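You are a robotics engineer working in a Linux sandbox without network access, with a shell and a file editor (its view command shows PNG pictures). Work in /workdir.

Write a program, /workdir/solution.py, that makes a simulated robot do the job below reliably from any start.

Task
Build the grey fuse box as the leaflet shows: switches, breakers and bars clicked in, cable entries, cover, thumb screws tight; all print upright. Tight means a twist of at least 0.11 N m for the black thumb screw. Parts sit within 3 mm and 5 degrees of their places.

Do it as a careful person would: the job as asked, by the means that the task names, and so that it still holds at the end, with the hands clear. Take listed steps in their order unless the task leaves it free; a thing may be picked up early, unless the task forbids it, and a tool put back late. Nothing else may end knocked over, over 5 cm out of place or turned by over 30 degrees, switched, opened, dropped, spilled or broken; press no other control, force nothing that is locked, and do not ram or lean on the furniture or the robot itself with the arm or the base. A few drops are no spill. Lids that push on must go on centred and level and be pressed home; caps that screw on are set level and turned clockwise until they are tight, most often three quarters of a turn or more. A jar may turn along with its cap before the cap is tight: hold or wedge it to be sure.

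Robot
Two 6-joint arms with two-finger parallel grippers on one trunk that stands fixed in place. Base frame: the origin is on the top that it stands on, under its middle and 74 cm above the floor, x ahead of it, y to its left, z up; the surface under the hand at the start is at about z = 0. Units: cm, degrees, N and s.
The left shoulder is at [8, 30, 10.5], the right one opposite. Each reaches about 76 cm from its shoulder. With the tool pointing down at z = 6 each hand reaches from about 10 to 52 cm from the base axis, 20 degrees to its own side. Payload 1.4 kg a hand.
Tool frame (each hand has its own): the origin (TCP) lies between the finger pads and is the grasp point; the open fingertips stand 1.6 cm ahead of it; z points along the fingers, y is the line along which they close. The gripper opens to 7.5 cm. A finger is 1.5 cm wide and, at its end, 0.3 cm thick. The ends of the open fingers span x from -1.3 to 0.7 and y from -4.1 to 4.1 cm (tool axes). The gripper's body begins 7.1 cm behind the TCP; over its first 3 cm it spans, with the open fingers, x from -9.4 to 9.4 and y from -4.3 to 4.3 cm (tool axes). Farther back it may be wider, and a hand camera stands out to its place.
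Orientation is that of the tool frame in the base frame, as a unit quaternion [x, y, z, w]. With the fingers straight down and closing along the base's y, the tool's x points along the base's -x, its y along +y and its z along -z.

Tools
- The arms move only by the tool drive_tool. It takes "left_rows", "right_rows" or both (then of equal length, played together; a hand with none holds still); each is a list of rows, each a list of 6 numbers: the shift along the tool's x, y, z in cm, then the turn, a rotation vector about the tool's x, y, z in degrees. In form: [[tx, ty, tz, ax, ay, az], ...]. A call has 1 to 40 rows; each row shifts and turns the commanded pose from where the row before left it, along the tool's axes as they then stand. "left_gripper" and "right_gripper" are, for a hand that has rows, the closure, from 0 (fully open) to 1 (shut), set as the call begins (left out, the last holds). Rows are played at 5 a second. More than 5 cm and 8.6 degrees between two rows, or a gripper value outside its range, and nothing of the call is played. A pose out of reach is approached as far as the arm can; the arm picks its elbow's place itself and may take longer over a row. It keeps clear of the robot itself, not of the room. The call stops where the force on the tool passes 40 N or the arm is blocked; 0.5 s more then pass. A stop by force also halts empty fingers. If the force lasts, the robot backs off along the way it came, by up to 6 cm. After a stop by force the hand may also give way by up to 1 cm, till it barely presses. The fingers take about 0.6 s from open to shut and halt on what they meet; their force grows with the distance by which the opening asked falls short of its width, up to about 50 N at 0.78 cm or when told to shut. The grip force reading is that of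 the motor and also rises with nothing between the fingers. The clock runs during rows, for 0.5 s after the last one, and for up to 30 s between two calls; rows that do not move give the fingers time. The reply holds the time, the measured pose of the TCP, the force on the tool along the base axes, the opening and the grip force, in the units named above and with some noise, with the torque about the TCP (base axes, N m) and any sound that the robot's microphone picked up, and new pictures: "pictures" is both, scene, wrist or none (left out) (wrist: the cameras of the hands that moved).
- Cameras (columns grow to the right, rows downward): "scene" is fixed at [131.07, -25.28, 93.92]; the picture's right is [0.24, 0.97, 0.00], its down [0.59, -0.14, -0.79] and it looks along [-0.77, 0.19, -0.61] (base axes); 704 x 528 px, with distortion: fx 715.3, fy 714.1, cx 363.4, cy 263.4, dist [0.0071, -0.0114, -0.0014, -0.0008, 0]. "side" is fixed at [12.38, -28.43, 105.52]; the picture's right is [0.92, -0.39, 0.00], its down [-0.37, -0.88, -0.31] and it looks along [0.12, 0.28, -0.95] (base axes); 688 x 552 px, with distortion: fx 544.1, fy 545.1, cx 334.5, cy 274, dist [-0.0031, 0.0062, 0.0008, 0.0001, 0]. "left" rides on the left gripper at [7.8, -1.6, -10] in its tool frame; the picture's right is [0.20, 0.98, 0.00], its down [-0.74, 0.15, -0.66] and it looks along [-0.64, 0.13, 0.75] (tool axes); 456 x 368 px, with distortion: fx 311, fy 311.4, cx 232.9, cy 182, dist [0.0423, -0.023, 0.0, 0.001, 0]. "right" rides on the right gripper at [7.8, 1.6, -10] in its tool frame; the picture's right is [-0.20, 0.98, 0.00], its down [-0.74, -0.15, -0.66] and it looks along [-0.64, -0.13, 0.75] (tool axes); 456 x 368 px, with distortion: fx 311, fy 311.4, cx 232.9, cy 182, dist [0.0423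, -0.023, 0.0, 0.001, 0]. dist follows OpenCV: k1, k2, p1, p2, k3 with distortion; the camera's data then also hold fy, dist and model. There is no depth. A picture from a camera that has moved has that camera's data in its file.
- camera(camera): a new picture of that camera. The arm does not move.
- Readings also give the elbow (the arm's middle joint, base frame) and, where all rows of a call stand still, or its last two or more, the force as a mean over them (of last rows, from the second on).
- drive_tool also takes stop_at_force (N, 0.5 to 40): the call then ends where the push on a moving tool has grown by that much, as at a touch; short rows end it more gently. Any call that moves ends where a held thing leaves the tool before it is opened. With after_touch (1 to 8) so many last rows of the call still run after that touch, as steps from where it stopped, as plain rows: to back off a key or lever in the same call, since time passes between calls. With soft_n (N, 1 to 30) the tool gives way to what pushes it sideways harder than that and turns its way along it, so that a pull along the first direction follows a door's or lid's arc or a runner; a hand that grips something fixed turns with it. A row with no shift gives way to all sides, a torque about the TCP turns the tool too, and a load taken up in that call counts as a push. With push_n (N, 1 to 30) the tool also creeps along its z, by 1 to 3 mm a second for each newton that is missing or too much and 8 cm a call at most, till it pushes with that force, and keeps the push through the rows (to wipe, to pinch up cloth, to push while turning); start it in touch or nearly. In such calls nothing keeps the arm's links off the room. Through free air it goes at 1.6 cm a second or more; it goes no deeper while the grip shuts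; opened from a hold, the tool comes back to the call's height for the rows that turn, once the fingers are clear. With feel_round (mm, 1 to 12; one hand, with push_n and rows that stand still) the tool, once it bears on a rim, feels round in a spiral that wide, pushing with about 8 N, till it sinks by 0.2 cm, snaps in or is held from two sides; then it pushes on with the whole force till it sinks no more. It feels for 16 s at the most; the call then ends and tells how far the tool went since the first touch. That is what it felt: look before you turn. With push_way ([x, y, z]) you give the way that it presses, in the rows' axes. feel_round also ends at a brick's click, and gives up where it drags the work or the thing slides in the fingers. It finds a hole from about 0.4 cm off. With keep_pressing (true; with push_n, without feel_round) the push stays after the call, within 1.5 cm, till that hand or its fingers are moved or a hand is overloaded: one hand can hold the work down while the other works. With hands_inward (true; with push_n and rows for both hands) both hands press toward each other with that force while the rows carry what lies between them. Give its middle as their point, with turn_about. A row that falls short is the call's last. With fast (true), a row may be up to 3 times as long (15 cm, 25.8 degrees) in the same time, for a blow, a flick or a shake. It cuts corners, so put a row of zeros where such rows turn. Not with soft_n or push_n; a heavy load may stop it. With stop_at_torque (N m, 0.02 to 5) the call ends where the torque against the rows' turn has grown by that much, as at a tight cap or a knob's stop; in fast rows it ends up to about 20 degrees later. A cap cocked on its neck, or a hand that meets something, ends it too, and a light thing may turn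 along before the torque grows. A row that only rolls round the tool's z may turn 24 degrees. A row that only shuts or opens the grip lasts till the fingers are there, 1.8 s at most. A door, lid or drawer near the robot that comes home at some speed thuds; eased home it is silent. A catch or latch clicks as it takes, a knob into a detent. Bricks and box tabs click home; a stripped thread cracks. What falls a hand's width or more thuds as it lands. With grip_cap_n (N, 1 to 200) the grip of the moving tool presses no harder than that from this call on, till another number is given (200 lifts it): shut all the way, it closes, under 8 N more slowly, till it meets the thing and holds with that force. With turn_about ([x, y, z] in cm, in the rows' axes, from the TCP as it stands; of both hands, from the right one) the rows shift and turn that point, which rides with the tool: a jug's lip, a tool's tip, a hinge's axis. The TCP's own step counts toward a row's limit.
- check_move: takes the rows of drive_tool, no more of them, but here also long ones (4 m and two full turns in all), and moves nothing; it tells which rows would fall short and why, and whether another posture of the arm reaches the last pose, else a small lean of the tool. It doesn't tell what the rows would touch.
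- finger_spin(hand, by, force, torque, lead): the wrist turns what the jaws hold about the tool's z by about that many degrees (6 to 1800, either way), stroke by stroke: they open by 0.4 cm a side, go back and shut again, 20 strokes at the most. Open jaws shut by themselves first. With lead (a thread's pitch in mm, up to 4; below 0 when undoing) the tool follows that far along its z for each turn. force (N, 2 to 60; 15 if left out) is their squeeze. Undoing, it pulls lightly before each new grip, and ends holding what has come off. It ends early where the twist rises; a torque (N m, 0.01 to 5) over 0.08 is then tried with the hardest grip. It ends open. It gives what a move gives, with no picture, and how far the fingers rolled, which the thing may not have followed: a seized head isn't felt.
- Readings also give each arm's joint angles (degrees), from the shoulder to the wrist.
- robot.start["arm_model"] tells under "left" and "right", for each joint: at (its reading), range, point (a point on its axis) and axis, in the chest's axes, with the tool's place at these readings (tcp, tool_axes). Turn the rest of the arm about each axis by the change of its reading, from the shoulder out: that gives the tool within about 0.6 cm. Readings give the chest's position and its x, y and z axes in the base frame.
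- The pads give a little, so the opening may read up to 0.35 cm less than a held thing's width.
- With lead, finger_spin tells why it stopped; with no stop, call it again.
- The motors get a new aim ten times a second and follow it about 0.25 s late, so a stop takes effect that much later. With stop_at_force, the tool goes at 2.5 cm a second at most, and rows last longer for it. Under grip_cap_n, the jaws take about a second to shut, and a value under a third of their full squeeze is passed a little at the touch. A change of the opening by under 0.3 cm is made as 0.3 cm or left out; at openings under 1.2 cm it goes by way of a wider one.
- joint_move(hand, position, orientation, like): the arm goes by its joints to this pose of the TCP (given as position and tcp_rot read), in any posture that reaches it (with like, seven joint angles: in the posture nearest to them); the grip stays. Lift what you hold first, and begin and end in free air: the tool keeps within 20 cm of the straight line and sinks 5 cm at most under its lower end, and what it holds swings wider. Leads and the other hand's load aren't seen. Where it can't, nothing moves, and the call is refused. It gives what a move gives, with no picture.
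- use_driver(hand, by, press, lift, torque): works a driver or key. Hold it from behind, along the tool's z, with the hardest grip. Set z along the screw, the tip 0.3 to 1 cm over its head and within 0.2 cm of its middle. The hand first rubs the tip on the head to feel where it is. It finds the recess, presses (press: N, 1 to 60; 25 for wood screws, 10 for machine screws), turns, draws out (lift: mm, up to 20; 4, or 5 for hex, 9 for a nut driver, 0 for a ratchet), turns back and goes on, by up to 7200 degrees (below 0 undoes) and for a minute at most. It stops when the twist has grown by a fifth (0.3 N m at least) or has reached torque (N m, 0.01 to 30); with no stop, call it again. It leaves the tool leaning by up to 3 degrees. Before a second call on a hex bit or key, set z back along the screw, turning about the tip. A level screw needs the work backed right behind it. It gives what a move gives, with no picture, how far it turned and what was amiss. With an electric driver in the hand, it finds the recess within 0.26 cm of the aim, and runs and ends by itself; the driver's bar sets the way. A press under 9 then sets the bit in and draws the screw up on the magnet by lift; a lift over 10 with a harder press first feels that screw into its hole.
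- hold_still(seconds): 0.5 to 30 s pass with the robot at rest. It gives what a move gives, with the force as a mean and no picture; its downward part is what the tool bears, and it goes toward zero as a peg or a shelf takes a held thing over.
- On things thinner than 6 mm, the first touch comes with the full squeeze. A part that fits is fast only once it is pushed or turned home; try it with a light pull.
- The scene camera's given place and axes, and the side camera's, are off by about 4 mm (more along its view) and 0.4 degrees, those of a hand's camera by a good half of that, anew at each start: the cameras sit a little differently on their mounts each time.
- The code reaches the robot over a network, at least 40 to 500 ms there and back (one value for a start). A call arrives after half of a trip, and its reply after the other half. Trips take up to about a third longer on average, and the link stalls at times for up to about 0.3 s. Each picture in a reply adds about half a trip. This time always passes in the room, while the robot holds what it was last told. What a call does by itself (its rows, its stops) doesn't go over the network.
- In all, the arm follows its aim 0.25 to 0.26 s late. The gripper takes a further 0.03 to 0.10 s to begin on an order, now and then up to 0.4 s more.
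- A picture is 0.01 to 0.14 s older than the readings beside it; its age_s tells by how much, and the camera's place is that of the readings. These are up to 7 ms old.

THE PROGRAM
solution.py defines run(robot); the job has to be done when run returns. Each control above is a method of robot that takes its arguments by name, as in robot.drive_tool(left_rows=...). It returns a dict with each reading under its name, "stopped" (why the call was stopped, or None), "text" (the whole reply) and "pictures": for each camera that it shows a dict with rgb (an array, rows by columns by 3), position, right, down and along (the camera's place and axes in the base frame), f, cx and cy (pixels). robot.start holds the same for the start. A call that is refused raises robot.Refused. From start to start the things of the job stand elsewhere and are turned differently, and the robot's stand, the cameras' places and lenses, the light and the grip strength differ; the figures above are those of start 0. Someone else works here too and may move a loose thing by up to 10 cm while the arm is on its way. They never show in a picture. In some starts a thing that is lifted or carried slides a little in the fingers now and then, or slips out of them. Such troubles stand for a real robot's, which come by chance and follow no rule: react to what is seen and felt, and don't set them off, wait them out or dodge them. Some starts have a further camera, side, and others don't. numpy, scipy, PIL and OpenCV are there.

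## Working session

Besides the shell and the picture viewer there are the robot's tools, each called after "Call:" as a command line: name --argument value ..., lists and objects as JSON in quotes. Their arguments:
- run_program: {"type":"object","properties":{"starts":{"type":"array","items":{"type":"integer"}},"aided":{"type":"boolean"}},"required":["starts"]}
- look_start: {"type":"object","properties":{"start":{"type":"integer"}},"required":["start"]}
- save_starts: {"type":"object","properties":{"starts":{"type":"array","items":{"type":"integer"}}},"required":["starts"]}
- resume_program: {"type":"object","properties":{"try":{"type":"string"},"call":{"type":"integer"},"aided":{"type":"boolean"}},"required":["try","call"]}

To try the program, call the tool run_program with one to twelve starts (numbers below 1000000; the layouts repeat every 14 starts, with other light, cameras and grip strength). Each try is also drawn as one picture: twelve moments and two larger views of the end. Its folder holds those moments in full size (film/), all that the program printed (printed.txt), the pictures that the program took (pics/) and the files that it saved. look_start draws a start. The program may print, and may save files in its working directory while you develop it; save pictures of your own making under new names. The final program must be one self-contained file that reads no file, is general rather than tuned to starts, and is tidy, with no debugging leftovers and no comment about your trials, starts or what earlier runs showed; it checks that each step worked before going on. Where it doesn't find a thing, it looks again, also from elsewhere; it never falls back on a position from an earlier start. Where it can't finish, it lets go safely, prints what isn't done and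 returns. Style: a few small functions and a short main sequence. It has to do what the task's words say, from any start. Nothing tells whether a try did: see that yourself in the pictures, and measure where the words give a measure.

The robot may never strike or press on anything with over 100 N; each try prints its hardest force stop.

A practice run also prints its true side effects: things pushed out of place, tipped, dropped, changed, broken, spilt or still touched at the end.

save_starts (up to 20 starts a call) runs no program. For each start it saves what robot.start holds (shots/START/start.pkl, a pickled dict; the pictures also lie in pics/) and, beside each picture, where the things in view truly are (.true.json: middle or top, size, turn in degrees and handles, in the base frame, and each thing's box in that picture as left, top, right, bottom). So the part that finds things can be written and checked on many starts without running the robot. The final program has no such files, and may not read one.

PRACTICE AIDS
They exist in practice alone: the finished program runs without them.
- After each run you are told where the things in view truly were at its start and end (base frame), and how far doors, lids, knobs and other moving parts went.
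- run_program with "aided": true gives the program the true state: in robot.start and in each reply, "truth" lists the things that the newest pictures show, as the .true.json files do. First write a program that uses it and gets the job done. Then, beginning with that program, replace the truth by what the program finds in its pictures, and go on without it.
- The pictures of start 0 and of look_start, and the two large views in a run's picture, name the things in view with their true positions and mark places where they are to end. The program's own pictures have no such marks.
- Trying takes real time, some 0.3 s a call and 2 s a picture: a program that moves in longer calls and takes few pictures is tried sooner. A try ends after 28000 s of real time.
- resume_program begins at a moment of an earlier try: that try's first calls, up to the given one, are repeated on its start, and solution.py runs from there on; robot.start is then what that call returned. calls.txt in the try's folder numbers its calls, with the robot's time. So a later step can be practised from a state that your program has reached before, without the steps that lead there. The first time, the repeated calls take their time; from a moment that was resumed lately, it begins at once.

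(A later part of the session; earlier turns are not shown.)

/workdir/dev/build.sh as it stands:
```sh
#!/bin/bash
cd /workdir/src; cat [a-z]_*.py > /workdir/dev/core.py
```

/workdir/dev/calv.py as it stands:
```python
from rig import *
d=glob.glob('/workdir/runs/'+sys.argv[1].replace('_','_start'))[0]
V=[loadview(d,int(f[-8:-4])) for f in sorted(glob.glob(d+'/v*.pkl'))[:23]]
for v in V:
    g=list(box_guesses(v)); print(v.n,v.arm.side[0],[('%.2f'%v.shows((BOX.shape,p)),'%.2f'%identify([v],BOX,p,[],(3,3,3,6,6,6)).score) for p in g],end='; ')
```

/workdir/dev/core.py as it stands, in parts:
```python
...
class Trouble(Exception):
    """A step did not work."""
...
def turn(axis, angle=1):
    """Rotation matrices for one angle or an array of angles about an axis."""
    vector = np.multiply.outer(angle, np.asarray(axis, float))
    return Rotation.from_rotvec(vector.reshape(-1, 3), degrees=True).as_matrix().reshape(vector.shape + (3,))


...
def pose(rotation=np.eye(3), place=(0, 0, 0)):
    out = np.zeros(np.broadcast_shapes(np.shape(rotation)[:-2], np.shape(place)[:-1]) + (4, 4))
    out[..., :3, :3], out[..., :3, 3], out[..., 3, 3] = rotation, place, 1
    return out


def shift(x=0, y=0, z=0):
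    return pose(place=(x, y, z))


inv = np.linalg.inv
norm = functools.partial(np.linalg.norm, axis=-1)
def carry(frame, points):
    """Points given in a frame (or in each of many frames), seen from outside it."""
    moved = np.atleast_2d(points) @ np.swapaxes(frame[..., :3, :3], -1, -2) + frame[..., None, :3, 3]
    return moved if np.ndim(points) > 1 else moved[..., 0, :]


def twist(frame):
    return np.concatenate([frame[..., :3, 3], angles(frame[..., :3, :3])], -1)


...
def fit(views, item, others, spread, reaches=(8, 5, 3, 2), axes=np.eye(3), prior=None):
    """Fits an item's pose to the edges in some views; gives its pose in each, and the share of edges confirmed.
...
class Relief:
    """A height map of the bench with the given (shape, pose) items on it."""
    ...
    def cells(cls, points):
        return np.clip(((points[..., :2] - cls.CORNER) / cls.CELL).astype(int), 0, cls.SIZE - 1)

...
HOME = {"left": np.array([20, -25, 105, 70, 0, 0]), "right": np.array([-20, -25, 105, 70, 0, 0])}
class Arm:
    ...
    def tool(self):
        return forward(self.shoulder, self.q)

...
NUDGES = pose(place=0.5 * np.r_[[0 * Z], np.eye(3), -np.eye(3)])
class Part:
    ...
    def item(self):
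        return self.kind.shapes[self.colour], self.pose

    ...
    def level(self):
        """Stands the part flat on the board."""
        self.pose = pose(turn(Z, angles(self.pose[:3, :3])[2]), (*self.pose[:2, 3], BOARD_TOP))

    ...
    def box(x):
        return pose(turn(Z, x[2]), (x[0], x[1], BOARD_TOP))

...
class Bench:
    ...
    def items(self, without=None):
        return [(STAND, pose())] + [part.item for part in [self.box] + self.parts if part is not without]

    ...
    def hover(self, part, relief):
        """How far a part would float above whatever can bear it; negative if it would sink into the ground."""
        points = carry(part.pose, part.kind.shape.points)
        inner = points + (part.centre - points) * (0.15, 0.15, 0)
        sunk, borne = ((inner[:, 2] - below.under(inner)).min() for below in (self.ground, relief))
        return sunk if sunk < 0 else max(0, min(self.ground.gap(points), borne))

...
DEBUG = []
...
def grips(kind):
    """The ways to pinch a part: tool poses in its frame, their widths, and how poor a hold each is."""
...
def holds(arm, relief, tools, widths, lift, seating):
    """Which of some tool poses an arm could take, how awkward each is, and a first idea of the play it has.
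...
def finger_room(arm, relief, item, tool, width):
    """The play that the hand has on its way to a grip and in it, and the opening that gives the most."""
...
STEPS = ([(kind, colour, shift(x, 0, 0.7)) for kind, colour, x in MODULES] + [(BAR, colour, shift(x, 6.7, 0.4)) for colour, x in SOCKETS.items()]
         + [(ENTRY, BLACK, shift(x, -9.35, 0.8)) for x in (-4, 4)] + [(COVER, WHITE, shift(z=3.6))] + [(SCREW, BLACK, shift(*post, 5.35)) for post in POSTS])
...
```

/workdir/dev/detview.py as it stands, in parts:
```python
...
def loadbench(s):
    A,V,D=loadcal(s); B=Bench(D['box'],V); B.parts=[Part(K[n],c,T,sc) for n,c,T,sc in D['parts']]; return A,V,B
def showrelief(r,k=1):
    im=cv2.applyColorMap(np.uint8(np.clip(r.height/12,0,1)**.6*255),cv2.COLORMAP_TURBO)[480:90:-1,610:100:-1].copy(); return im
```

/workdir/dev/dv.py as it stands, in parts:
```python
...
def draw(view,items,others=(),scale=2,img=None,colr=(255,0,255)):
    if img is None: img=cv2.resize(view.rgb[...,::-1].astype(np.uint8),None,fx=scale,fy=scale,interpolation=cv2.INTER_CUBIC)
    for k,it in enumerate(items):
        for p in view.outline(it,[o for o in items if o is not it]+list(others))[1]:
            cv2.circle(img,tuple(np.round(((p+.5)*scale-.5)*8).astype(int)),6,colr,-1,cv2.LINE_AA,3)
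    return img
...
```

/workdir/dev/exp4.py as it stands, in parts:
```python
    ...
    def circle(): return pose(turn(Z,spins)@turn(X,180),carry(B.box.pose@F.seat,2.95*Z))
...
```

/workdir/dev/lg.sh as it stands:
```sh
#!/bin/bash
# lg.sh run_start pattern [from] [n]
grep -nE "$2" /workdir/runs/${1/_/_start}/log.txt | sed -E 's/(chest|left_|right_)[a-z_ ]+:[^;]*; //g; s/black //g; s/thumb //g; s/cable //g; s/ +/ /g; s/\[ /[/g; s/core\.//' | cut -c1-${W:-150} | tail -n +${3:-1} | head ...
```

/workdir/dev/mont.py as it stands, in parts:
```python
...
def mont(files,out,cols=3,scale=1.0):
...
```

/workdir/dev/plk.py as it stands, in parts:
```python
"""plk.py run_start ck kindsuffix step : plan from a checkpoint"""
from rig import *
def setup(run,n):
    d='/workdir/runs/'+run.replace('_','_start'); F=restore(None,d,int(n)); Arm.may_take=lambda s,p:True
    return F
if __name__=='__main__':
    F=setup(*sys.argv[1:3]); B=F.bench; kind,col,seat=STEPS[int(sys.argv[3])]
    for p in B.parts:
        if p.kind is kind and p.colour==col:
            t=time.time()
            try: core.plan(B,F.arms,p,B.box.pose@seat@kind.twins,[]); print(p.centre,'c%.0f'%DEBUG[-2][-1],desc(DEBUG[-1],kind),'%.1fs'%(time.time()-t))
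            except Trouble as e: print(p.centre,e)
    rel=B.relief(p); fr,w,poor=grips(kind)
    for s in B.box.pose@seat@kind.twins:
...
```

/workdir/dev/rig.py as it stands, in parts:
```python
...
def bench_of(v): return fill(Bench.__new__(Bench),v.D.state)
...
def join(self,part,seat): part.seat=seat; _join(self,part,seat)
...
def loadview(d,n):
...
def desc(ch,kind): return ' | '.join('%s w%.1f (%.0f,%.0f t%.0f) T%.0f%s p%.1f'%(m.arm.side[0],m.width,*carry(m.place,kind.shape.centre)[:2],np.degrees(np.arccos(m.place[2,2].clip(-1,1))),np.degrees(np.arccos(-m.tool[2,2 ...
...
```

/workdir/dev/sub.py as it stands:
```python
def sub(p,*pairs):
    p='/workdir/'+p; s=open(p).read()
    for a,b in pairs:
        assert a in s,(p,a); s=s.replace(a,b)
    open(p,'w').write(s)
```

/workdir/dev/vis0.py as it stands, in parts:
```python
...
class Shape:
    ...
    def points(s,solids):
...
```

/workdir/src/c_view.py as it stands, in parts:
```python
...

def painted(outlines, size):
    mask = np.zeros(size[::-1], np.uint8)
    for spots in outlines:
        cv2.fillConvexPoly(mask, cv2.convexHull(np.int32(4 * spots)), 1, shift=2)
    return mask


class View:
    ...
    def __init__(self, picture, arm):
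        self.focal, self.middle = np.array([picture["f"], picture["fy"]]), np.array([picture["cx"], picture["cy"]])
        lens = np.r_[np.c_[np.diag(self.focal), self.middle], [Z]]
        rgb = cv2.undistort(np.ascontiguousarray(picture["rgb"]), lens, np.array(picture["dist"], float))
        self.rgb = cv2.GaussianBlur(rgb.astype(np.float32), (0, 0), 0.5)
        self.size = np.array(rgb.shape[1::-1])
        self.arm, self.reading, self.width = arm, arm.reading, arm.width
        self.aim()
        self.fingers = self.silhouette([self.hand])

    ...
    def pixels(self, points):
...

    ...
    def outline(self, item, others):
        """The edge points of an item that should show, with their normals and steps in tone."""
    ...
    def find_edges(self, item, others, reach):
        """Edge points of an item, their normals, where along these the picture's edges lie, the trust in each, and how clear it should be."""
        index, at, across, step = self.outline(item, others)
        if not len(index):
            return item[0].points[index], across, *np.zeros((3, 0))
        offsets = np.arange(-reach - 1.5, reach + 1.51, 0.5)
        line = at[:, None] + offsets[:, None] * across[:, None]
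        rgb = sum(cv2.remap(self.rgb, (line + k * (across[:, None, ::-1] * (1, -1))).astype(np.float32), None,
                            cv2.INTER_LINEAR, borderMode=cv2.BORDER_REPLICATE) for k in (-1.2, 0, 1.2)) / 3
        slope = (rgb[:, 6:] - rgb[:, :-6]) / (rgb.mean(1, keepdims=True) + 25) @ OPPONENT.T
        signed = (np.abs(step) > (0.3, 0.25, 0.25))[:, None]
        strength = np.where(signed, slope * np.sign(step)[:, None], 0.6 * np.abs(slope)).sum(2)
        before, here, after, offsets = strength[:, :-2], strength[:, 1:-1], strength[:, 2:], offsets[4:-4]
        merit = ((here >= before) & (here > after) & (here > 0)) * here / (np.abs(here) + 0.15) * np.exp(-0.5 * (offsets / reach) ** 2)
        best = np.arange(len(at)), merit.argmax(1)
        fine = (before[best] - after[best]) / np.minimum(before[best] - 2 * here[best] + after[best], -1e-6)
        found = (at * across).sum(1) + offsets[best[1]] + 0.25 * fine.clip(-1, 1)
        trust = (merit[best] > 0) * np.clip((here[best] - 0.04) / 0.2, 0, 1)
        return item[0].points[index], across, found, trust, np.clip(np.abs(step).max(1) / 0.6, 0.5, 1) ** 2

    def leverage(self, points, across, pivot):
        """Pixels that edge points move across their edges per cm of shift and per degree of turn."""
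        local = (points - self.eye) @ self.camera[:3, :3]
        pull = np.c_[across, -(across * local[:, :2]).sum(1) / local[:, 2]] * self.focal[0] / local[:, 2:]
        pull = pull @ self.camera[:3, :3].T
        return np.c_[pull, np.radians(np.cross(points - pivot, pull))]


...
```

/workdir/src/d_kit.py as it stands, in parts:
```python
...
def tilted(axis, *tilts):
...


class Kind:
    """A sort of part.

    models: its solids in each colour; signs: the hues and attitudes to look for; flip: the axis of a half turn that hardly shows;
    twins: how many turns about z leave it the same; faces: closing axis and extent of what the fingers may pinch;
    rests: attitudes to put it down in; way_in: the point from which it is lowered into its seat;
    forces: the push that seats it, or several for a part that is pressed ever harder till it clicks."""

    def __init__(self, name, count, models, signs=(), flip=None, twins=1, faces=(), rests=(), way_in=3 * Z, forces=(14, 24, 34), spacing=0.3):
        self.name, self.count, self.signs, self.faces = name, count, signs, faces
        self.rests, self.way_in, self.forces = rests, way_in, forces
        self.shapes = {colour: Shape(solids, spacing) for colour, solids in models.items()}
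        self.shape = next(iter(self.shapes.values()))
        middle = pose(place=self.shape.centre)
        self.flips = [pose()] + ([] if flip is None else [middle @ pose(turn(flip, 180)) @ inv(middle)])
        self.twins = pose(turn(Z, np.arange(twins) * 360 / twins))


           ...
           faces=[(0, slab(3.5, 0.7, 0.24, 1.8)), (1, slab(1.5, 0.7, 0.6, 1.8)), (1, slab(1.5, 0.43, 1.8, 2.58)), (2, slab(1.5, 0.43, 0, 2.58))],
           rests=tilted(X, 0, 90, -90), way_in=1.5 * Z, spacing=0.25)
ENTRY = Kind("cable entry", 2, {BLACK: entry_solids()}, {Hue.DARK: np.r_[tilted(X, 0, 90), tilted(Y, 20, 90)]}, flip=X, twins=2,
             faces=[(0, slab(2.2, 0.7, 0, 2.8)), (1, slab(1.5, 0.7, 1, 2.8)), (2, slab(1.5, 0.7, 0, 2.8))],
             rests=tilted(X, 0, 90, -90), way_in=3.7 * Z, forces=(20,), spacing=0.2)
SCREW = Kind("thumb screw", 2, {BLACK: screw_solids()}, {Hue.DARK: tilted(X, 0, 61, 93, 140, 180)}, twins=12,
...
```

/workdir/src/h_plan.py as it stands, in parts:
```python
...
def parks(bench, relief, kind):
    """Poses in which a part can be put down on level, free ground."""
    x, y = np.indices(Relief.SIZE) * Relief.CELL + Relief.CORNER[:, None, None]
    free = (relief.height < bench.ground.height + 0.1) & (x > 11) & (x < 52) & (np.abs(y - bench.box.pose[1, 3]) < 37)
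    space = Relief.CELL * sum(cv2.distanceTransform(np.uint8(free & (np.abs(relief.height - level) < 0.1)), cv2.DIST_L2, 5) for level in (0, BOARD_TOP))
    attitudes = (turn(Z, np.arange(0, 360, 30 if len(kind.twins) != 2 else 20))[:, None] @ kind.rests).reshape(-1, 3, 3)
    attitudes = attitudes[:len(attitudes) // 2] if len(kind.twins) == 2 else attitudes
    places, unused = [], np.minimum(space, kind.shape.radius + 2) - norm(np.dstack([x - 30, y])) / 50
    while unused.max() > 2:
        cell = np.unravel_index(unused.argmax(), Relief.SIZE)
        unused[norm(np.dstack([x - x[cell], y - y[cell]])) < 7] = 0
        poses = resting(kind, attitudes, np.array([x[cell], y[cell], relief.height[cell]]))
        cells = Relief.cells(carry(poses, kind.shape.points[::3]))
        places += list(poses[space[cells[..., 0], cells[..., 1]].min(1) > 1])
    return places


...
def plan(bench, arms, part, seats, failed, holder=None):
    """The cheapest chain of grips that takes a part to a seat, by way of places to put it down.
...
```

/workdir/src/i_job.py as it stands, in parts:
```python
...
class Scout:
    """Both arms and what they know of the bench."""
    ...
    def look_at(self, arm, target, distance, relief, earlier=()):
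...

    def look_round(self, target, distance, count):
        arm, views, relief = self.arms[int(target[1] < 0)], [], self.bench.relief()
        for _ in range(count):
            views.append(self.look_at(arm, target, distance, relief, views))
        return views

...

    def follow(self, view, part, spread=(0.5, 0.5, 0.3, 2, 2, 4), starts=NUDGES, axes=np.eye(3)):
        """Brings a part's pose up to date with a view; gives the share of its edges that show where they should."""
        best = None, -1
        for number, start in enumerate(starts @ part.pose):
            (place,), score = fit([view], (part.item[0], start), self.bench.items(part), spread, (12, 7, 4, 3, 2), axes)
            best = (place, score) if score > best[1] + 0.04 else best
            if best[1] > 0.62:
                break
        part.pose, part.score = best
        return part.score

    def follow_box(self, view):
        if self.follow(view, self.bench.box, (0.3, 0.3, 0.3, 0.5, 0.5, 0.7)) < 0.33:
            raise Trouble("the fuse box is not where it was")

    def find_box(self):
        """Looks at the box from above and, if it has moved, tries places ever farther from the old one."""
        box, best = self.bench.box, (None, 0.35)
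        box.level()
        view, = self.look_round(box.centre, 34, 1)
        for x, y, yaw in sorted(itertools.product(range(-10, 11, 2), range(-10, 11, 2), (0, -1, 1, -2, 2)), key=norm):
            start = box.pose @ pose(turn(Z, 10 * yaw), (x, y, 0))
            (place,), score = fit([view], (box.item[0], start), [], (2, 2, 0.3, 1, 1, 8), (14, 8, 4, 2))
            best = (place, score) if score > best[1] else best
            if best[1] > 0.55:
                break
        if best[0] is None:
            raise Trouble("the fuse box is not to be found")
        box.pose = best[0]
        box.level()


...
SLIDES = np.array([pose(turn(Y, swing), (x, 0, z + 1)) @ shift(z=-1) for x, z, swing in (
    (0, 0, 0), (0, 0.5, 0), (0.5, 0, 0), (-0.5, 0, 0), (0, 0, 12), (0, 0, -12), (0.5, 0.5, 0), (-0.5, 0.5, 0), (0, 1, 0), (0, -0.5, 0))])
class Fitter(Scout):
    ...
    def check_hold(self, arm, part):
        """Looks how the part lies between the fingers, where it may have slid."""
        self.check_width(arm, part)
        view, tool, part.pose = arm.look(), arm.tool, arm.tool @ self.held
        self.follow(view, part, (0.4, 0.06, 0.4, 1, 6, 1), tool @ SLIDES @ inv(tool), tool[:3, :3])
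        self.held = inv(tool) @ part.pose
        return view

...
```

View /workdir/v/m.png

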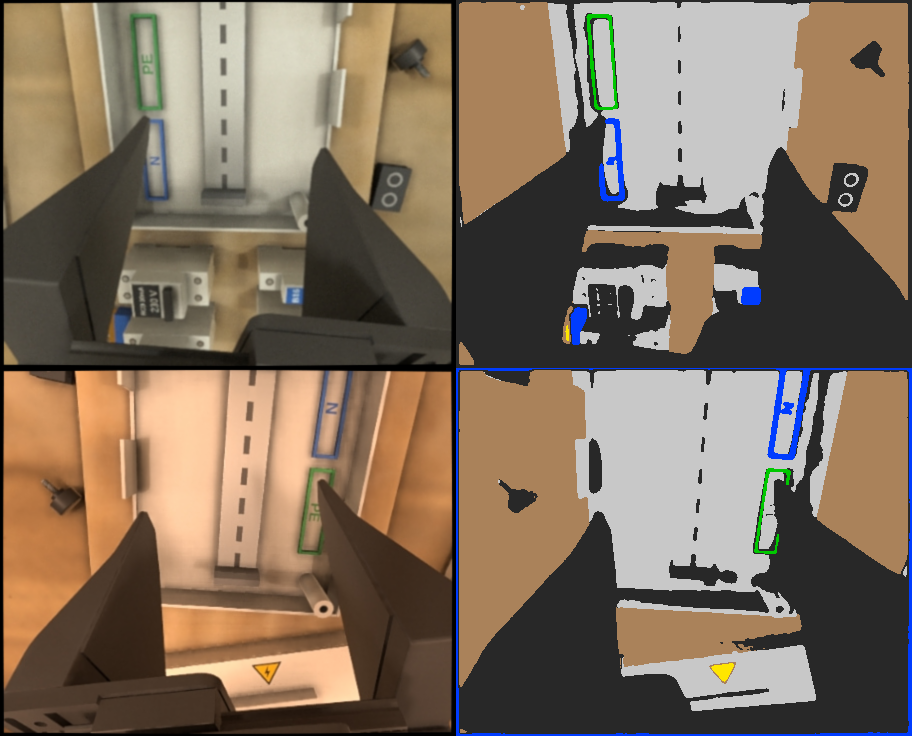

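```bash
cd /workdir; dev/py - <<'E'
from sub import sub
sub('src/c_view.py',("""        rgb = cv2.undistort(np.ascontiguousarray(picture["rgb"]), lens, np.array(picture["dist"], float))
        self.rgb = cv2.GaussianBlur(rgb.astype(np.float32), (0, 0), 0.5)
        self.size = np.array(rgb.shape[1::-1])
""","""        self.size = np.array(picture["rgb"].shape[1::-1])
        sources = cv2.initUndistortRectifyMap(lens, np.array(picture["dist"], float), None, lens, self.size.tolist(), cv2.CV_32FC1)
        rgb = cv2.remap(np.float32(picture["rgb"]), *sources, cv2.INTER_LINEAR, borderMode=cv2.BORDER_REPLICATE)
        self.rgb = cv2.GaussianBlur(rgb, (0, 0), 0.5)
"""))
E
bash dev/build.sh; dev/py dev/calv.py 020_313 | cut -c 250-; echo; for s in 308 309 310 311 312; do echo $s $(grep -E "fit  box" runs/020_start$s/log.txt | awk '{print $4}' | tr '\n' ' ' | sed 's/0\.//g'); done; W=170 dev/lg.sh 020_308 "." 443 14
```

```text
0')]; 56 r []; 59 r [('0.34', '0.00')]; 62 r []; 65 r []; 68 r [('0.57', '0.79')]; 71 r [('0.76', '0.70')]; 74 r [('0.61', '0.73')]; 

308 80 75 70 76 80 78 78 80 83 77 80 80 83 74 70 74 71 70 56 58 61 66 61 55 54 60 28
309 80 77 75 77 80 80 79 81 75 77 77 79 70 66 71 73 64 59 63 65 61 65 62 65 63 57 55 60 73 71 72 64
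310 76 75 70 75 74 76 84 86 81 77 77 74 76 76 68 68 68 68 68 62 60 63 62 57 56 57 72 63 61 56 62 59
311 82 87 81 83 77 76 76 79 79 75 76 79 68 67 70 72 61 62 61 64 61 62 60 58 57 62 62 62 58 59 58 57 57 57 60 54 61 50 61 77 74 75 68 50 44 48 56 52 49 48 51 52 50 47 60 51 52 53 53 41 43 42 41
312 78 76 71 74 69 78 80 76 82 77 76 75 65 66 70 70 64 59 60 64 60 55 55 57 59 59 62 62 60 62 59 62 60 60 59 65
443: #501 681s l1 [-0.1 -0.06 0.7 ] at [28.35 35.38 8.73] F [3.4 3.6 1.6] w 6.71 
444: #502 682s l3 [0. 0. 0.] {'left_gripper': 1.0} at [28.35 35.29 8.71] F [-0.6 0.9 -0.5] w 4.44 
445: #503 684s l3 [-0.93 0.19 -2.85] at [28.22 35.28 11.31] F [-1.7 -0.2 -3.5] w 4.44 
446: v504 fit yellow breaker 0.80 at [28.17 34.71 7.64] moved [-0. 0.04 0.01] [0. 0. 0.1] TRUE yellow ci [28.3, 34.7, 7.6] y-90 t1
447: plan yellow breaker c9 l w4.6 (36,-7 t0) T20 p0.2
448: #506 691s l18 [-42.97 6.73 11.54] at [35.6 -10.48 16.1 ] F [-6.2 6.7 -5.8] w 4.44 
449: v507 fit yellow breaker 0.67 at [36.57 -9.14 11.94] moved [0.01 0. -0.01] [0.1 -0.2 0. ] TRUE yellow ci [35.6, -8.8, 11.5] y-91 t2
450: v507 fit box 0.28 at [36.83 -0.28 5.58] moved [0.74 -0.05 0.25] [-0.1 -0.2 -0.1] TRUE grey fuse [36.0, 0.1, 4.2] y-90 t0
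451:Trouble: the fuse box is not where it was
452: #508 693s l1 [-0.22 0.03 -0.48] at [35.56 -10.46 16.07] F [-6. 7.7 -6.4] w 4.44 
453: #509 694s l1 [-0.23 0.05 -0.48] at [35.73 -10.58 16.9 ] F [-5.7 7.5 -5.6] w 4.44 
454: #510 695s l1 [-0.01 -0.11 -0.28] at [35.65 -10.52 16.8 ] F [0.8 -1.7 -0.4] w 4.44 
455: #511 696s l1 [-0.11 -0.03 -0.34] at [35.37 -10.22 17.16] F [-2.2 3.4 -3.3] w 4.44 
456: #512 698s l1 [-0.21 0.22 0.14] at [35.34 -10.31 17.08] F [-5.6 7.5 -5. ] w 4.44 
```

```bash
cd /workdir; W=170 dev/lg.sh 020_308 "." 457 14 | cut -c1-120; cat > dev/t.py <<'E'
from rig import *
d='/workdir/runs/020_start308'; ims=[]
for n in (507,int(sorted(glob.glob(d+'/v*.pkl'))[-1][-8:-4])):
    v=loadview(d,n); B=bench_of(v); box=B.box; res=[]
    for x,y in itertools.product((-1,0,1),repeat=2):
        (p,),s=fit([v],(box.item[0],shift(x,y)@box.pose),B.items(box) if n==507 else [],(1,1,.5,1,1,2),(12,7,4,3,2)); res.append((round(s,2),p))
    s,p=max(res,key=lambda r:r[0]); print(n,[r[0] for r in res],twist(p),box.pose[:3,3]); ims.append(draw(v,[(box.item[0],p)],[v.hand],1.2))
mont(ims,'/workdir/v/m.png',2,1)
E
dev/py dev/t.py
```

```text
457: #513 703s l19 [43.91 -6.85 -11.09] at [28.38 35.94 11.02] F [0.1 -0.1 0.5] w 4.44 
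458: v514 fit yellow breaker 0.79 at [28.35 35.33 7.35] moved [-0. -0. 0.01] [-0.1 0.1 -0. ] TRUE yellow ci [28.4, 35.3,
459: #515 704s l1 [0.16 0.01 0.76] at [28.37 35.82 10.16] F [0.9 1.2 1.4] w 4.44 
460: #516 706s l1 [0.16 0.03 0.73] at [28.54 35.84 9.51] F [-1.2 1.1 -0.8] w 4.44 
461: #517 707s l1 [0.08 -0.02 0.53] at [28.49 35.73 8.97] F [0.7 1.7 -0.2] w 4.44 
462: #518 708s l1 [0.09 0.01 0.52] at [28.57 35.66 8.7 ] F [1.1 2.2 2.7] w 4.44 
463: #519 709s l1 [0.17 -0.04 0.76] at [28.56 35.64 8.69] F [-0.6 3.1 8.3] w 4.44 
464: #520 710s l1 [-0.23 0.03 -0.99] at [28.45 35.75 8.77] F [0.4 -0.2 -2. ] w 4.44 
465: #521 712s l3 [0. 0. 0.] {'left_gripper': 0.10666666666666669} at [28.56 35.68 8.77] F [1.5 1.3 1.2] w 6.73 
466: #522 714s l4 [0.21 0.28 -4.51] at [28.45 37.22 12.77] F [-1.6 -1.9 -2.8] w 6.73 
467: #524 718s l15 [-2.48 -0.36 -9.07] at [28.53 38.07 22.38] F [-1.9 -2.4 -5.5] w 6.73 
468: #525 722s r11 [14.67 25.92 4.97] at [34.08 -3.92 25.48] F [-2.1 -1.4 -2.7] w 7.48 
469:Traceback (most recent call last):
470: File "/workdir/dev/py", line 1470, in build
507 [0.17, 0.27, 0.08, 0.2, 0.23, 0.09, 0.57, 0.54, 0.22] [ 37.06  -0.51   1.47   0.29  -0.64 -89.29] [36.09 -0.24  1.2 ]
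526 [0.36, 0.59, 0.38, 0.22, 0.35, 0.2, 0.18, 0.28, 0.2] [ 36.08  -0.14   1.21  -0.03   0.55 -89.54] [36.85 -0.29  1.2 ]
```

View /workdir/v/m.png

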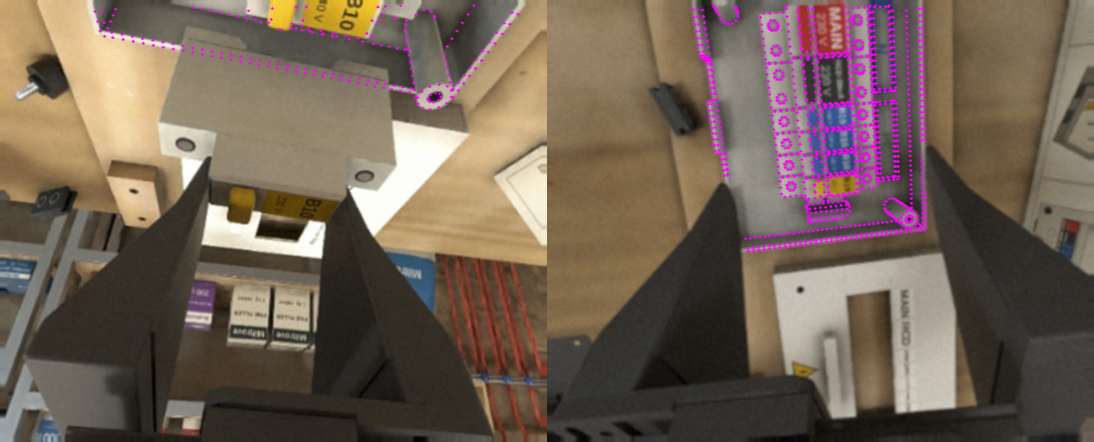

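```bash
cd /workdir; dev/py - <<'E'
from sub import sub
sub('src/c_view.py',("""        signed = (np.abs(step) > (0.3, 0.25, 0.25))[:, None]
        strength = np.where(signed, slope * np.sign(step)[:, None], 0.6 * np.abs(slope)).sum(2)
""","""        strength = likeness(slope, step[:, None])
"""),
("""def painted(""",'''def likeness(slope, step):
    """How strongly a change of tone speaks for an edge; where the expected step is large, its sign counts."""
    return np.where(np.abs(step) > (0.3, 0.25, 0.25), slope * np.sign(step), 0.6 * np.abs(slope)).sum(-1)


def painted('''),
("""    def leverage(""",'''    def likeliest(self, item, others, reach, swing=0):
        """A few level shifts and turns of an item, within a reach and a swing, that lay its edges well on the picture's."""
        index, _, across, step = (value[::len(value) // 200 + 1] for value in self.outline(item, others + [self.hand]))
        grain = 2.5 * norm(self.eye - item[1][:3, 3]) / self.focal[0]
        steps, places, scores = np.arange(-reach, reach, grain), [], []
        for yaw, x in itertools.product(range(-swing, swing + 1, 2), steps if len(index) else ()):
            row = pose(turn(Z, yaw) @ item[1][:3, :3], item[1][:3, 3] + x * X + np.outer(steps, Y))
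            spots = self.pixels(carry(row, item[0].points[index]))
            before, after = (cv2.remap(self.tone, np.float32(spots + k * across), None, cv2.INTER_LINEAR, borderMode=cv2.BORDER_REPLICATE) for k in (-2, 2))
            places.append(row), scores.append(np.clip(likeness(after - before, step), 0, 0.3).mean(1))
        best = []
        for place in np.reshape(places, (-1, 4, 4))[np.argsort(-np.ravel(scores))[:200]]:
            if all(norm((place - other)[:3, 3]) > 3 * grain for other in best):
                best.append(place)
        return best[:4]

    def leverage('''))
sub('src/i_job.py',("""    def follow(self, view, part, spread=(0.5, 0.5, 0.3, 2, 2, 4), starts=NUDGES, axes=np.eye(3)):
        \"\"\"Brings a part's pose up to date with a view; gives the share of its edges that show where they should.\"\"\"
        best = None, -1
        for number, start in enumerate(starts @ part.pose):
""","""    def follow(self, view, part, spread=(0.5, 0.5, 0.3, 2, 2, 4), starts=None, axes=np.eye(3)):
        \"\"\"Brings a part's pose up to date with a view; gives the share of its edges that show where they should.\"\"\"
        best = None, -1
        for start in [part.pose] + view.likeliest(part.item, self.bench.items(part), 1.5) if starts is None else starts:
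"""),("tool @ SLIDES @ inv(tool), tool[:3, :3])","tool @ SLIDES @ self.held, tool[:3, :3])"),
("""        box, best = self.bench.box, (None, 0.35)
        box.level()
        view, = self.look_round(box.centre, 34, 1)
        for x, y, yaw in sorted(itertools.product(range(-10, 11, 2), range(-10, 11, 2), (0, -1, 1, -2, 2)), key=norm):
            start = box.pose @ pose(turn(Z, 10 * yaw), (x, y, 0))
            (place,), score = fit([view], (box.item[0], start), [], (2, 2, 0.3, 1, 1, 8), (14, 8, 4, 2))
            best = (place, score) if score > best[1] else best
            if best[1] > 0.55:
                break
        if best[0] is None:
            raise Trouble("the fuse box is not to be found")
        box.pose = best[0]
        box.level()
""","""        box, views = self.bench.box, []
        box.level()
        for reach, swing in ((2, 2), (11, 20), (11, 40)):
            views += self.look_round(box.centre, 32, 1, views)
            seen = Part(box.kind, box.colour, box.pose)
            if self.follow(views[-1], seen, (1, 1, 0.3, 1, 1, 3), [box.pose] + views[-1].likeliest(box.item, [], reach, swing), instead=box) > 0.4:
                box.pose = seen.pose
                box.level()
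                return views[-1]
        raise Trouble("the fuse box is not to be found")
"""),("Looks at the box from above and, if it has moved, tries places ever farther from the old one.","Looks at the box from above; if it has moved, looks again and tries places far from the old one."),
("""            seen = Part(box.kind, box.colour, box.pose)
            if self.follow(views[-1], seen, (1, 1, 0.3, 1, 1, 3), [box.pose] + views[-1].likeliest(box.item, [], reach, swing), instead=box) > 0.4:
                box.pose = seen.pose
                box.level()
                return views[-1]
""","""            old = box.pose
            if self.follow(views[-1], box, (1, 1, 0.3, 1, 1, 3), [old] + views[-1].likeliest(box.item, [], reach, swing)) > 0.4:
                return box.level()
            box.pose = old
"""),
("""    def look_round(self, target, distance, count):
        arm, views, relief = self.arms[int(target[1] < 0)], [], self.bench.relief()
        for _ in range(count):
            views.append(self.look_at(arm, target, distance, relief, views))
""","""    def look_round(self, target, distance, count, earlier=()):
        arm, views, relief = self.arms[int(target[1] < -2)], [], self.bench.relief()
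        for _ in range(count):
            views.append(self.look_at(arm, target, distance, relief, [*earlier, *views]))
"""),
("""        if self.follow(view, self.bench.box, (0.3, 0.3, 0.3, 0.5, 0.5, 0.7)) < 0.33:
""","""        old = self.bench.box.pose
        if self.follow(view, self.bench.box, (0.3, 0.3, 0.3, 0.5, 0.5, 0.7)) < 0.3:
            self.bench.box.pose = old
"""))
E
bash dev/build.sh; cat > dev/t.py <<'E'
from rig import *
d='/workdir/runs/020_start308'; F=Scout.__new__(Scout); rng=np.random.default_rng(0)
for d,ns in (('020_start308',(507,526)),):
  for n in ns:
    v=loadview('/workdir/runs/'+d,n); F.bench=B=bench_of(v); box=B.box; t=time.time(); p0=box.pose
    print(n,F.follow(v,box,(0.3,0.3,0.3,0.5,0.5,0.7)),box.pose[:3,3],time.time()-t)
p0=box.pose
for k in range(6):
    box.pose=p0@pose(turn(Z,rng.uniform(-15,15)),np.r_[rng.uniform(-8,8,2),0]); t=time.time(); s=box.pose[:3,3]
    print(s,'%.2f'%F.follow(v,box,(1,1,.3,1,1,3),v.likeliest(box.item,[],11,20)),box.pose[:3,3],'%.1fs'%(time.time()-t))
E
dev/py dev/t.py; for s in 309 310; do n=$(grep -m1 "== ck.*blue bar" runs/020_start$s/log.txt | cut -d' ' -f3);  grep -m1 "examined.*blue bar" runs/020_start$s/log.txt; dev/py dev/plk.py 020_$s $n 7 | sed 's/np.float64//g' | head -5; done
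```

```text
507 0.5777207612991333 [37.   -0.36  1.63] 0.28824639320373535
526 0.5995904207229614 [36.09 -0.15  1.2 ] 1.6517283916473389
[28.72  3.48  1.23] 0.60 [36.08 -0.14  1.22] 2.8s
[42.73 -5.12  1.16] 0.59 [36.08 -0.14  1.2 ] 3.0s
[36.82 -3.82  1.18] 0.60 [36.08 -0.14  1.21] 3.1s
[28.17 -5.26  1.21] 0.60 [36.08 -0.13  1.21] 3.0s
[39.72  7.34  1.2 ] 0.60 [36.08 -0.14  1.21] 2.6s
[36.8  -5.96  1.18] 0.60 [36.08 -0.14  1.21] 2.9s
 examined v967 blue bar 0.99 [49.88 24.18  1.92] moved [ 0.   -0.07 -0.12] t92 TRUE blue neut [49.7, 24.1, 1.9] y-125 t90
[49.87 24.25  2.05] no way to take the bar to its place
left 0 68 [(0.86), (1.4), (7.0)] 0.4
left 1 60 [(0.86), (1.4), (7.0)] 0.4
right 0 9 [(0.86), (1.4), (7.0)] 0.4
right 1 8 [(0.86), (1.4), (7.0)] 0.4
 examined v563 blue bar 0.70 [51.43 29.7   0.86] moved [0.03 0.15 0.26] t95 TRUE blue neut [51.3, 29.4, 0.7] y90 t90
[51.4  29.56  0.59] no way to take the bar to its place
left 0 71 [(0.86), (1.4), (7.0)] 0.4
left 1 63 [(0.86), (1.4), (7.0)] 0.4
right 0 9 [(0.86), (1.4), (7.0)] 0.4
right 1 8 [(0.86), (1.4), (7.0)] 0.4
```

```bash
cd /workdir; cat > dev/why.py <<'E'
"""why.py run ck step: start links of a part"""
from plk import *
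from detview import showrelief
ims=[]
for arg in sys.argv[1:]:
  run,n,step=arg.split(':'); F=setup(run,n); B=F.bench; kind,col,seat=STEPS[int(step)]
  for p in [p for p in B.parts if p.kind is kind and p.colour==col]:
    rel=B.relief(p); fr,w,poor=grips(kind); bare=Relief([(STAND,pose())],B.ground.height); print(arg,p.centre)
    for name,r in (('all',rel),('noparts',Relief([],B.surroundings)),('bare',bare)):
      for a in F.arms:
        out=[]
        for place in p.pose@kind.twins:
          for skew in (-20,0,20):
            T=place@fr@(pose(turn(X,skew),Z)@shift(z=-1)); c,cost,play=holds(a,r,T,w,Z,0)
            out+=[(finger_room(a,r,(kind.shape,place),T[i],w[i])[0],w[i]) for i in c[np.argsort(cost)[:25]]]
        if out: print('  ',name,a.side,len(out),'ok',sum(o[0]>0 for o in out),np.round(max(out),2))
    im=showrelief(rel); c=Relief.cells(p.centre); cv2.circle(im,(610-c[1],480-c[0]),5,(255,255,255),1); ims.append(im)
mont(ims,'/workdir/v/m.png',2,1)
E
dev/py dev/why.py 020_309:$(grep -m1 "== ck.*blue bar" runs/020_start309/log.txt | cut -d' ' -f3):7 020_310:$(grep -m1 "== ck.*blue bar" runs/020_start310/log.txt | cut -d' ' -f3):7
```

```text
020_309:959:7 [49.87 24.25  2.05]
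   all left 106 ok 96 [0.6  2.58]
   noparts left 106 ok 96 [0.6  2.58]
   bare left 106 ok 96 [0.6  2.58]
020_310:555:7 [51.4  29.56  0.59]
   all left 16 ok 12 [0.2 7. ]
   noparts left 16 ok 12 [0.2 7. ]
   bare left 16 ok 12 [0.2 7. ]
```

View /workdir/v/m.png

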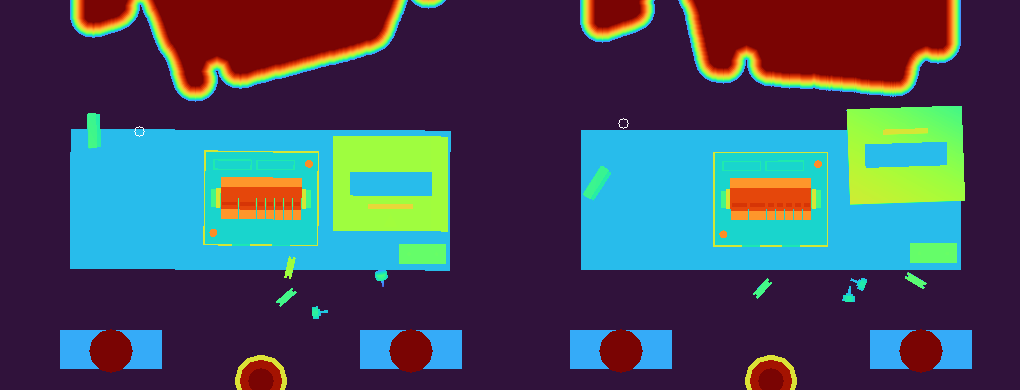

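```bash
cd /workdir; dev/py - <<'E'
from sub import sub
sub('src/d_kit.py',("rests=tilted(X, 0, 90, -90), way_in=1.5 * Z","rests=tilted(X, 10, -10, 90, -90), way_in=1.5 * Z"),("rests=tilted(X, 0, 90, -90), way_in=3.7 * Z","rests=tilted(X, 10, -10, 90, -90), way_in=3.7 * Z"),
("rests: attitudes to put it down in;","rests: attitudes to put it down in, from which it may rock upright;"))
sub('src/h_plan.py',("""np.minimum(space, kind.shape.radius + 2) - norm(np.dstack([x - 30, y])) / 50
""","""np.minimum(space, kind.shape.radius + 2) - norm(np.dstack([x, y]) - np.random.uniform((20, -30), (45, 40))) / 50
"""))
E
bash dev/build.sh; cat > dev/pl.py <<'E'
from rig import *
from detview import loadbench
for s in map(int,sys.argv[1:]):
    A,V,B=loadbench(s); o=[]
    for a in A: a.reading=HOME[a.side]
    for p in B.parts: p.pose=shift(z=-B.hover(p,B.relief(p)))@p.pose
    for kind,col,seat in STEPS:
        P=[p for p in B.parts if p.kind is kind and p.colour==col]
        if not P: continue
        p=P[0]
        if kind.name[-5:] in os.environ.get('K',kind.name):
            t=time.time()
            try:
                core.plan(B,A,p,B.box.pose@seat@kind.twins,[]); ch=DEBUG[-1]
                if os.environ.get('V'): print(s,kind.name[-5:],'c%.0f'%DEBUG[-2][-1],desc(ch,kind))
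                o.append('%s t%.0f n%d c%.0f p%.1f %.0fs'%(kind.name[-5:],np.degrees(np.arccos(p.pose[2,2])),len(ch)//2,DEBUG[-2][-1],min(h.play for h in ch),time.time()-t))
            except Trouble: o.append('%s NO WAY %s'%(kind.name,p.centre))
        B.join(p,seat)
    print(s,'L%d'%(s%14),'; '.join(o))
E
cat > dev/plall.sh <<'E'
cd /workdir/dev; ./py pl.py 112 114 115 120 121 122 > a.txt 2>&1 & cd /workdir/dev; ./py pl.py 116 117 119 123 124 125 > b.txt 2>&1; wait; cat a.txt b.txt
E
K="bar entry" bash dev/plall.sh;  for s in 309 310; do n=$(grep -m1 "== ck.*blue bar" runs/020_start$s/log.txt | cut -d' ' -f3); dev/py dev/plk.py 020_$s $n 7 | head -1; done
```

```text
112 L0 bar t90 n2 c21 p0.2 6s; bar t89 n2 c21 p0.2 6s; entry t0 n1 c7 p0.4 7s; entry t90 n2 c17 p0.4 6s
114 L2 bar t92 n3 c29 p0.2 5s; bar t92 n2 c22 p0.2 5s; entry t1 n1 c7 p0.4 6s; entry t1 n1 c8 p0.2 6s
115 L3 bar t95 n3 c29 p0.2 3s; bar t88 n2 c25 p0.1 3s; entry t1 n1 c7 p0.4 4s; entry t19 n1 c13 p0.2 4s
120 L8 bar t90 n3 c30 p0.2 5s; bar t89 n2 c22 p0.2 4s; entry t3 n1 c8 p0.4 5s; entry t90 n3 c23 p0.2 5s
121 L9 bar t93 n2 c21 p0.2 4s; bar t90 n2 c21 p0.2 4s; entry t0 n1 c11 p0.1 5s; entry t3 n1 c8 p0.4 5s
122 L10 bar t91 n2 c21 p0.2 3s; bar t89 n3 c29 p0.2 5s; entry t1 n1 c12 p0.2 5s; entry t90 n3 c23 p0.2 5s
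116 L4 bar t90 n2 c23 p0.2 7s; entry t2 n1 c7 p0.4 7s; entry t0 n1 c8 p0.4 6s
117 L5 bar t92 n3 c29 p0.2 4s; bar t91 n2 c23 p0.2 4s; entry t2 n1 c7 p0.4 5s; entry t91 n2 c17 p0.4 6s
119 L7 bar t89 n2 c22 p0.2 5s; bar t90 n2 c22 p0.2 5s; entry t0 n1 c7 p0.4 5s; entry t15 n1 c8 p0.4 5s
123 L11 bar t93 n2 c22 p0.2 4s; bar t90 n3 c29 p0.2 4s; entry t1 n2 c13 p0.4 5s; entry t1 n1 c8 p0.4 5s
124 L12 bar t92 n2 c22 p0.2 4s; bar t90 n2 c23 p0.2 4s; entry t20 n1 c7 p0.4 5s; entry t20 n1 c7 p0.4 5s
125 L13 bar t6 n1 c10 p0.3 3s; bar t92 n3 c29 p0.2 4s; entry t21 n1 c8 p0.4 5s; entry t1 n1 c8 p0.4 5s
[49.87 24.25  2.05] c21 l w7.0 (50,24 t90) T40 p0.2 | l w7.0 (28,30 t10) T40 p0.2 | l w7.0 (28,30 t10) T0 p0.2 | l w7.0 (43,6 t0) T10 p0.2 5.3s
[51.4  29.56  0.59] c30 l w7.0 (51,30 t91) T2 p0.2 | l w7.0 (28,31 t90) T0 p0.2 | l w7.0 (28,31 t90) T40 p0.2 | l w7.0 (17,-5 t10) T40 p0.2 | l w7.0 (17,-5 t10) T0 p0.2 | l w7.0 (43,6 t0) T10 p0.2 6.5s
```

```bash
cd /workdir; ls; ls dev src runs | head -150; wc -l src/*.py; cat solution.py
```

```text
dev
pics
runs
shots
solution.py
src
start0
v
dev:
__pycache__
a.log
a.txt
b.log
b.txt
ba0.py
boxobs.pkl
build.sh
cal.py
calib.pkl
calv.py
core.py
crops.py
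data.py
det.py
det100.pkl
det104.pkl
det112.pkl
det114.pkl
det115.pkl
det116.pkl
det117.pkl
det119.pkl
det120.pkl
det121.pkl
det122.pkl
det123.pkl
det124.pkl
det125.pkl
detall.sh
detshow.py
detview.py
dv.py
exp1.py
exp2.py
exp3.py
exp4.py
exp5.py
exset.py
exview.py
fake.py
fitbox.py
fitfing.py
fitparts.py
huev.py
kin.py
lay.py
lay2.py
lg.sh
models0.py
mont.py
mv.py
oldviews.py
pl.py
plall.sh
plk.py
pole.py
py
reach.py
rig.py
show.py
sight.pkl
sight.py
sm.py
srch.py
stats.pkl
stats.py
stiff.py
sub.py
t.py
vis0.py
why.py
zoom.py

runs:
002_start0
003_start0
004_start0
005_start1
005_start2
005_start3
005_start4
005_start5
005_start7
006_start2
007_start1
007_start4
008_start100
008_start101
008_start102
008_start103
008_start104
008_start105
008_start106
008_start107
008_start108
008_start109
008_start110
008_start111
009_start112
009_start114
009_start115
009_start116
009_start117
009_start119
009_start120
009_start121
009_start122
009_start123
009_start124
009_start125
010_start1
011_start1
012_start1
013_start1
014_start1
015_start1
016_start197
016_start199
016_start201
016_start202
016_start203
016_start205
017_start210
017_start211
017_start216
017_start219
018_start280
018_start281
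018_start282
018_start283
018_start284
018_start285
019_start294
019_start295
019_start296
019_start297
019_start298
019_start299
020_start308
020_start309
020_start310
020_start311
020_start312
020_start313

src:
a_geo.py
b_shape.py
  111 src/a_geo.py
   77 src/b_shape.py
  213 src/c_view.py
  120 src/d_kit.py
  150 src/e_room.py
  118 src/f_arm.py
  260 src/g_bench.py
  124 src/h_plan.py
  263 src/i_job.py
   61 src/j_main.py
 1497 total
import sys
sys.path.insert(0,'/workdir/dev')
def run(robot):
    import exp5; exp5.run(robot)
```

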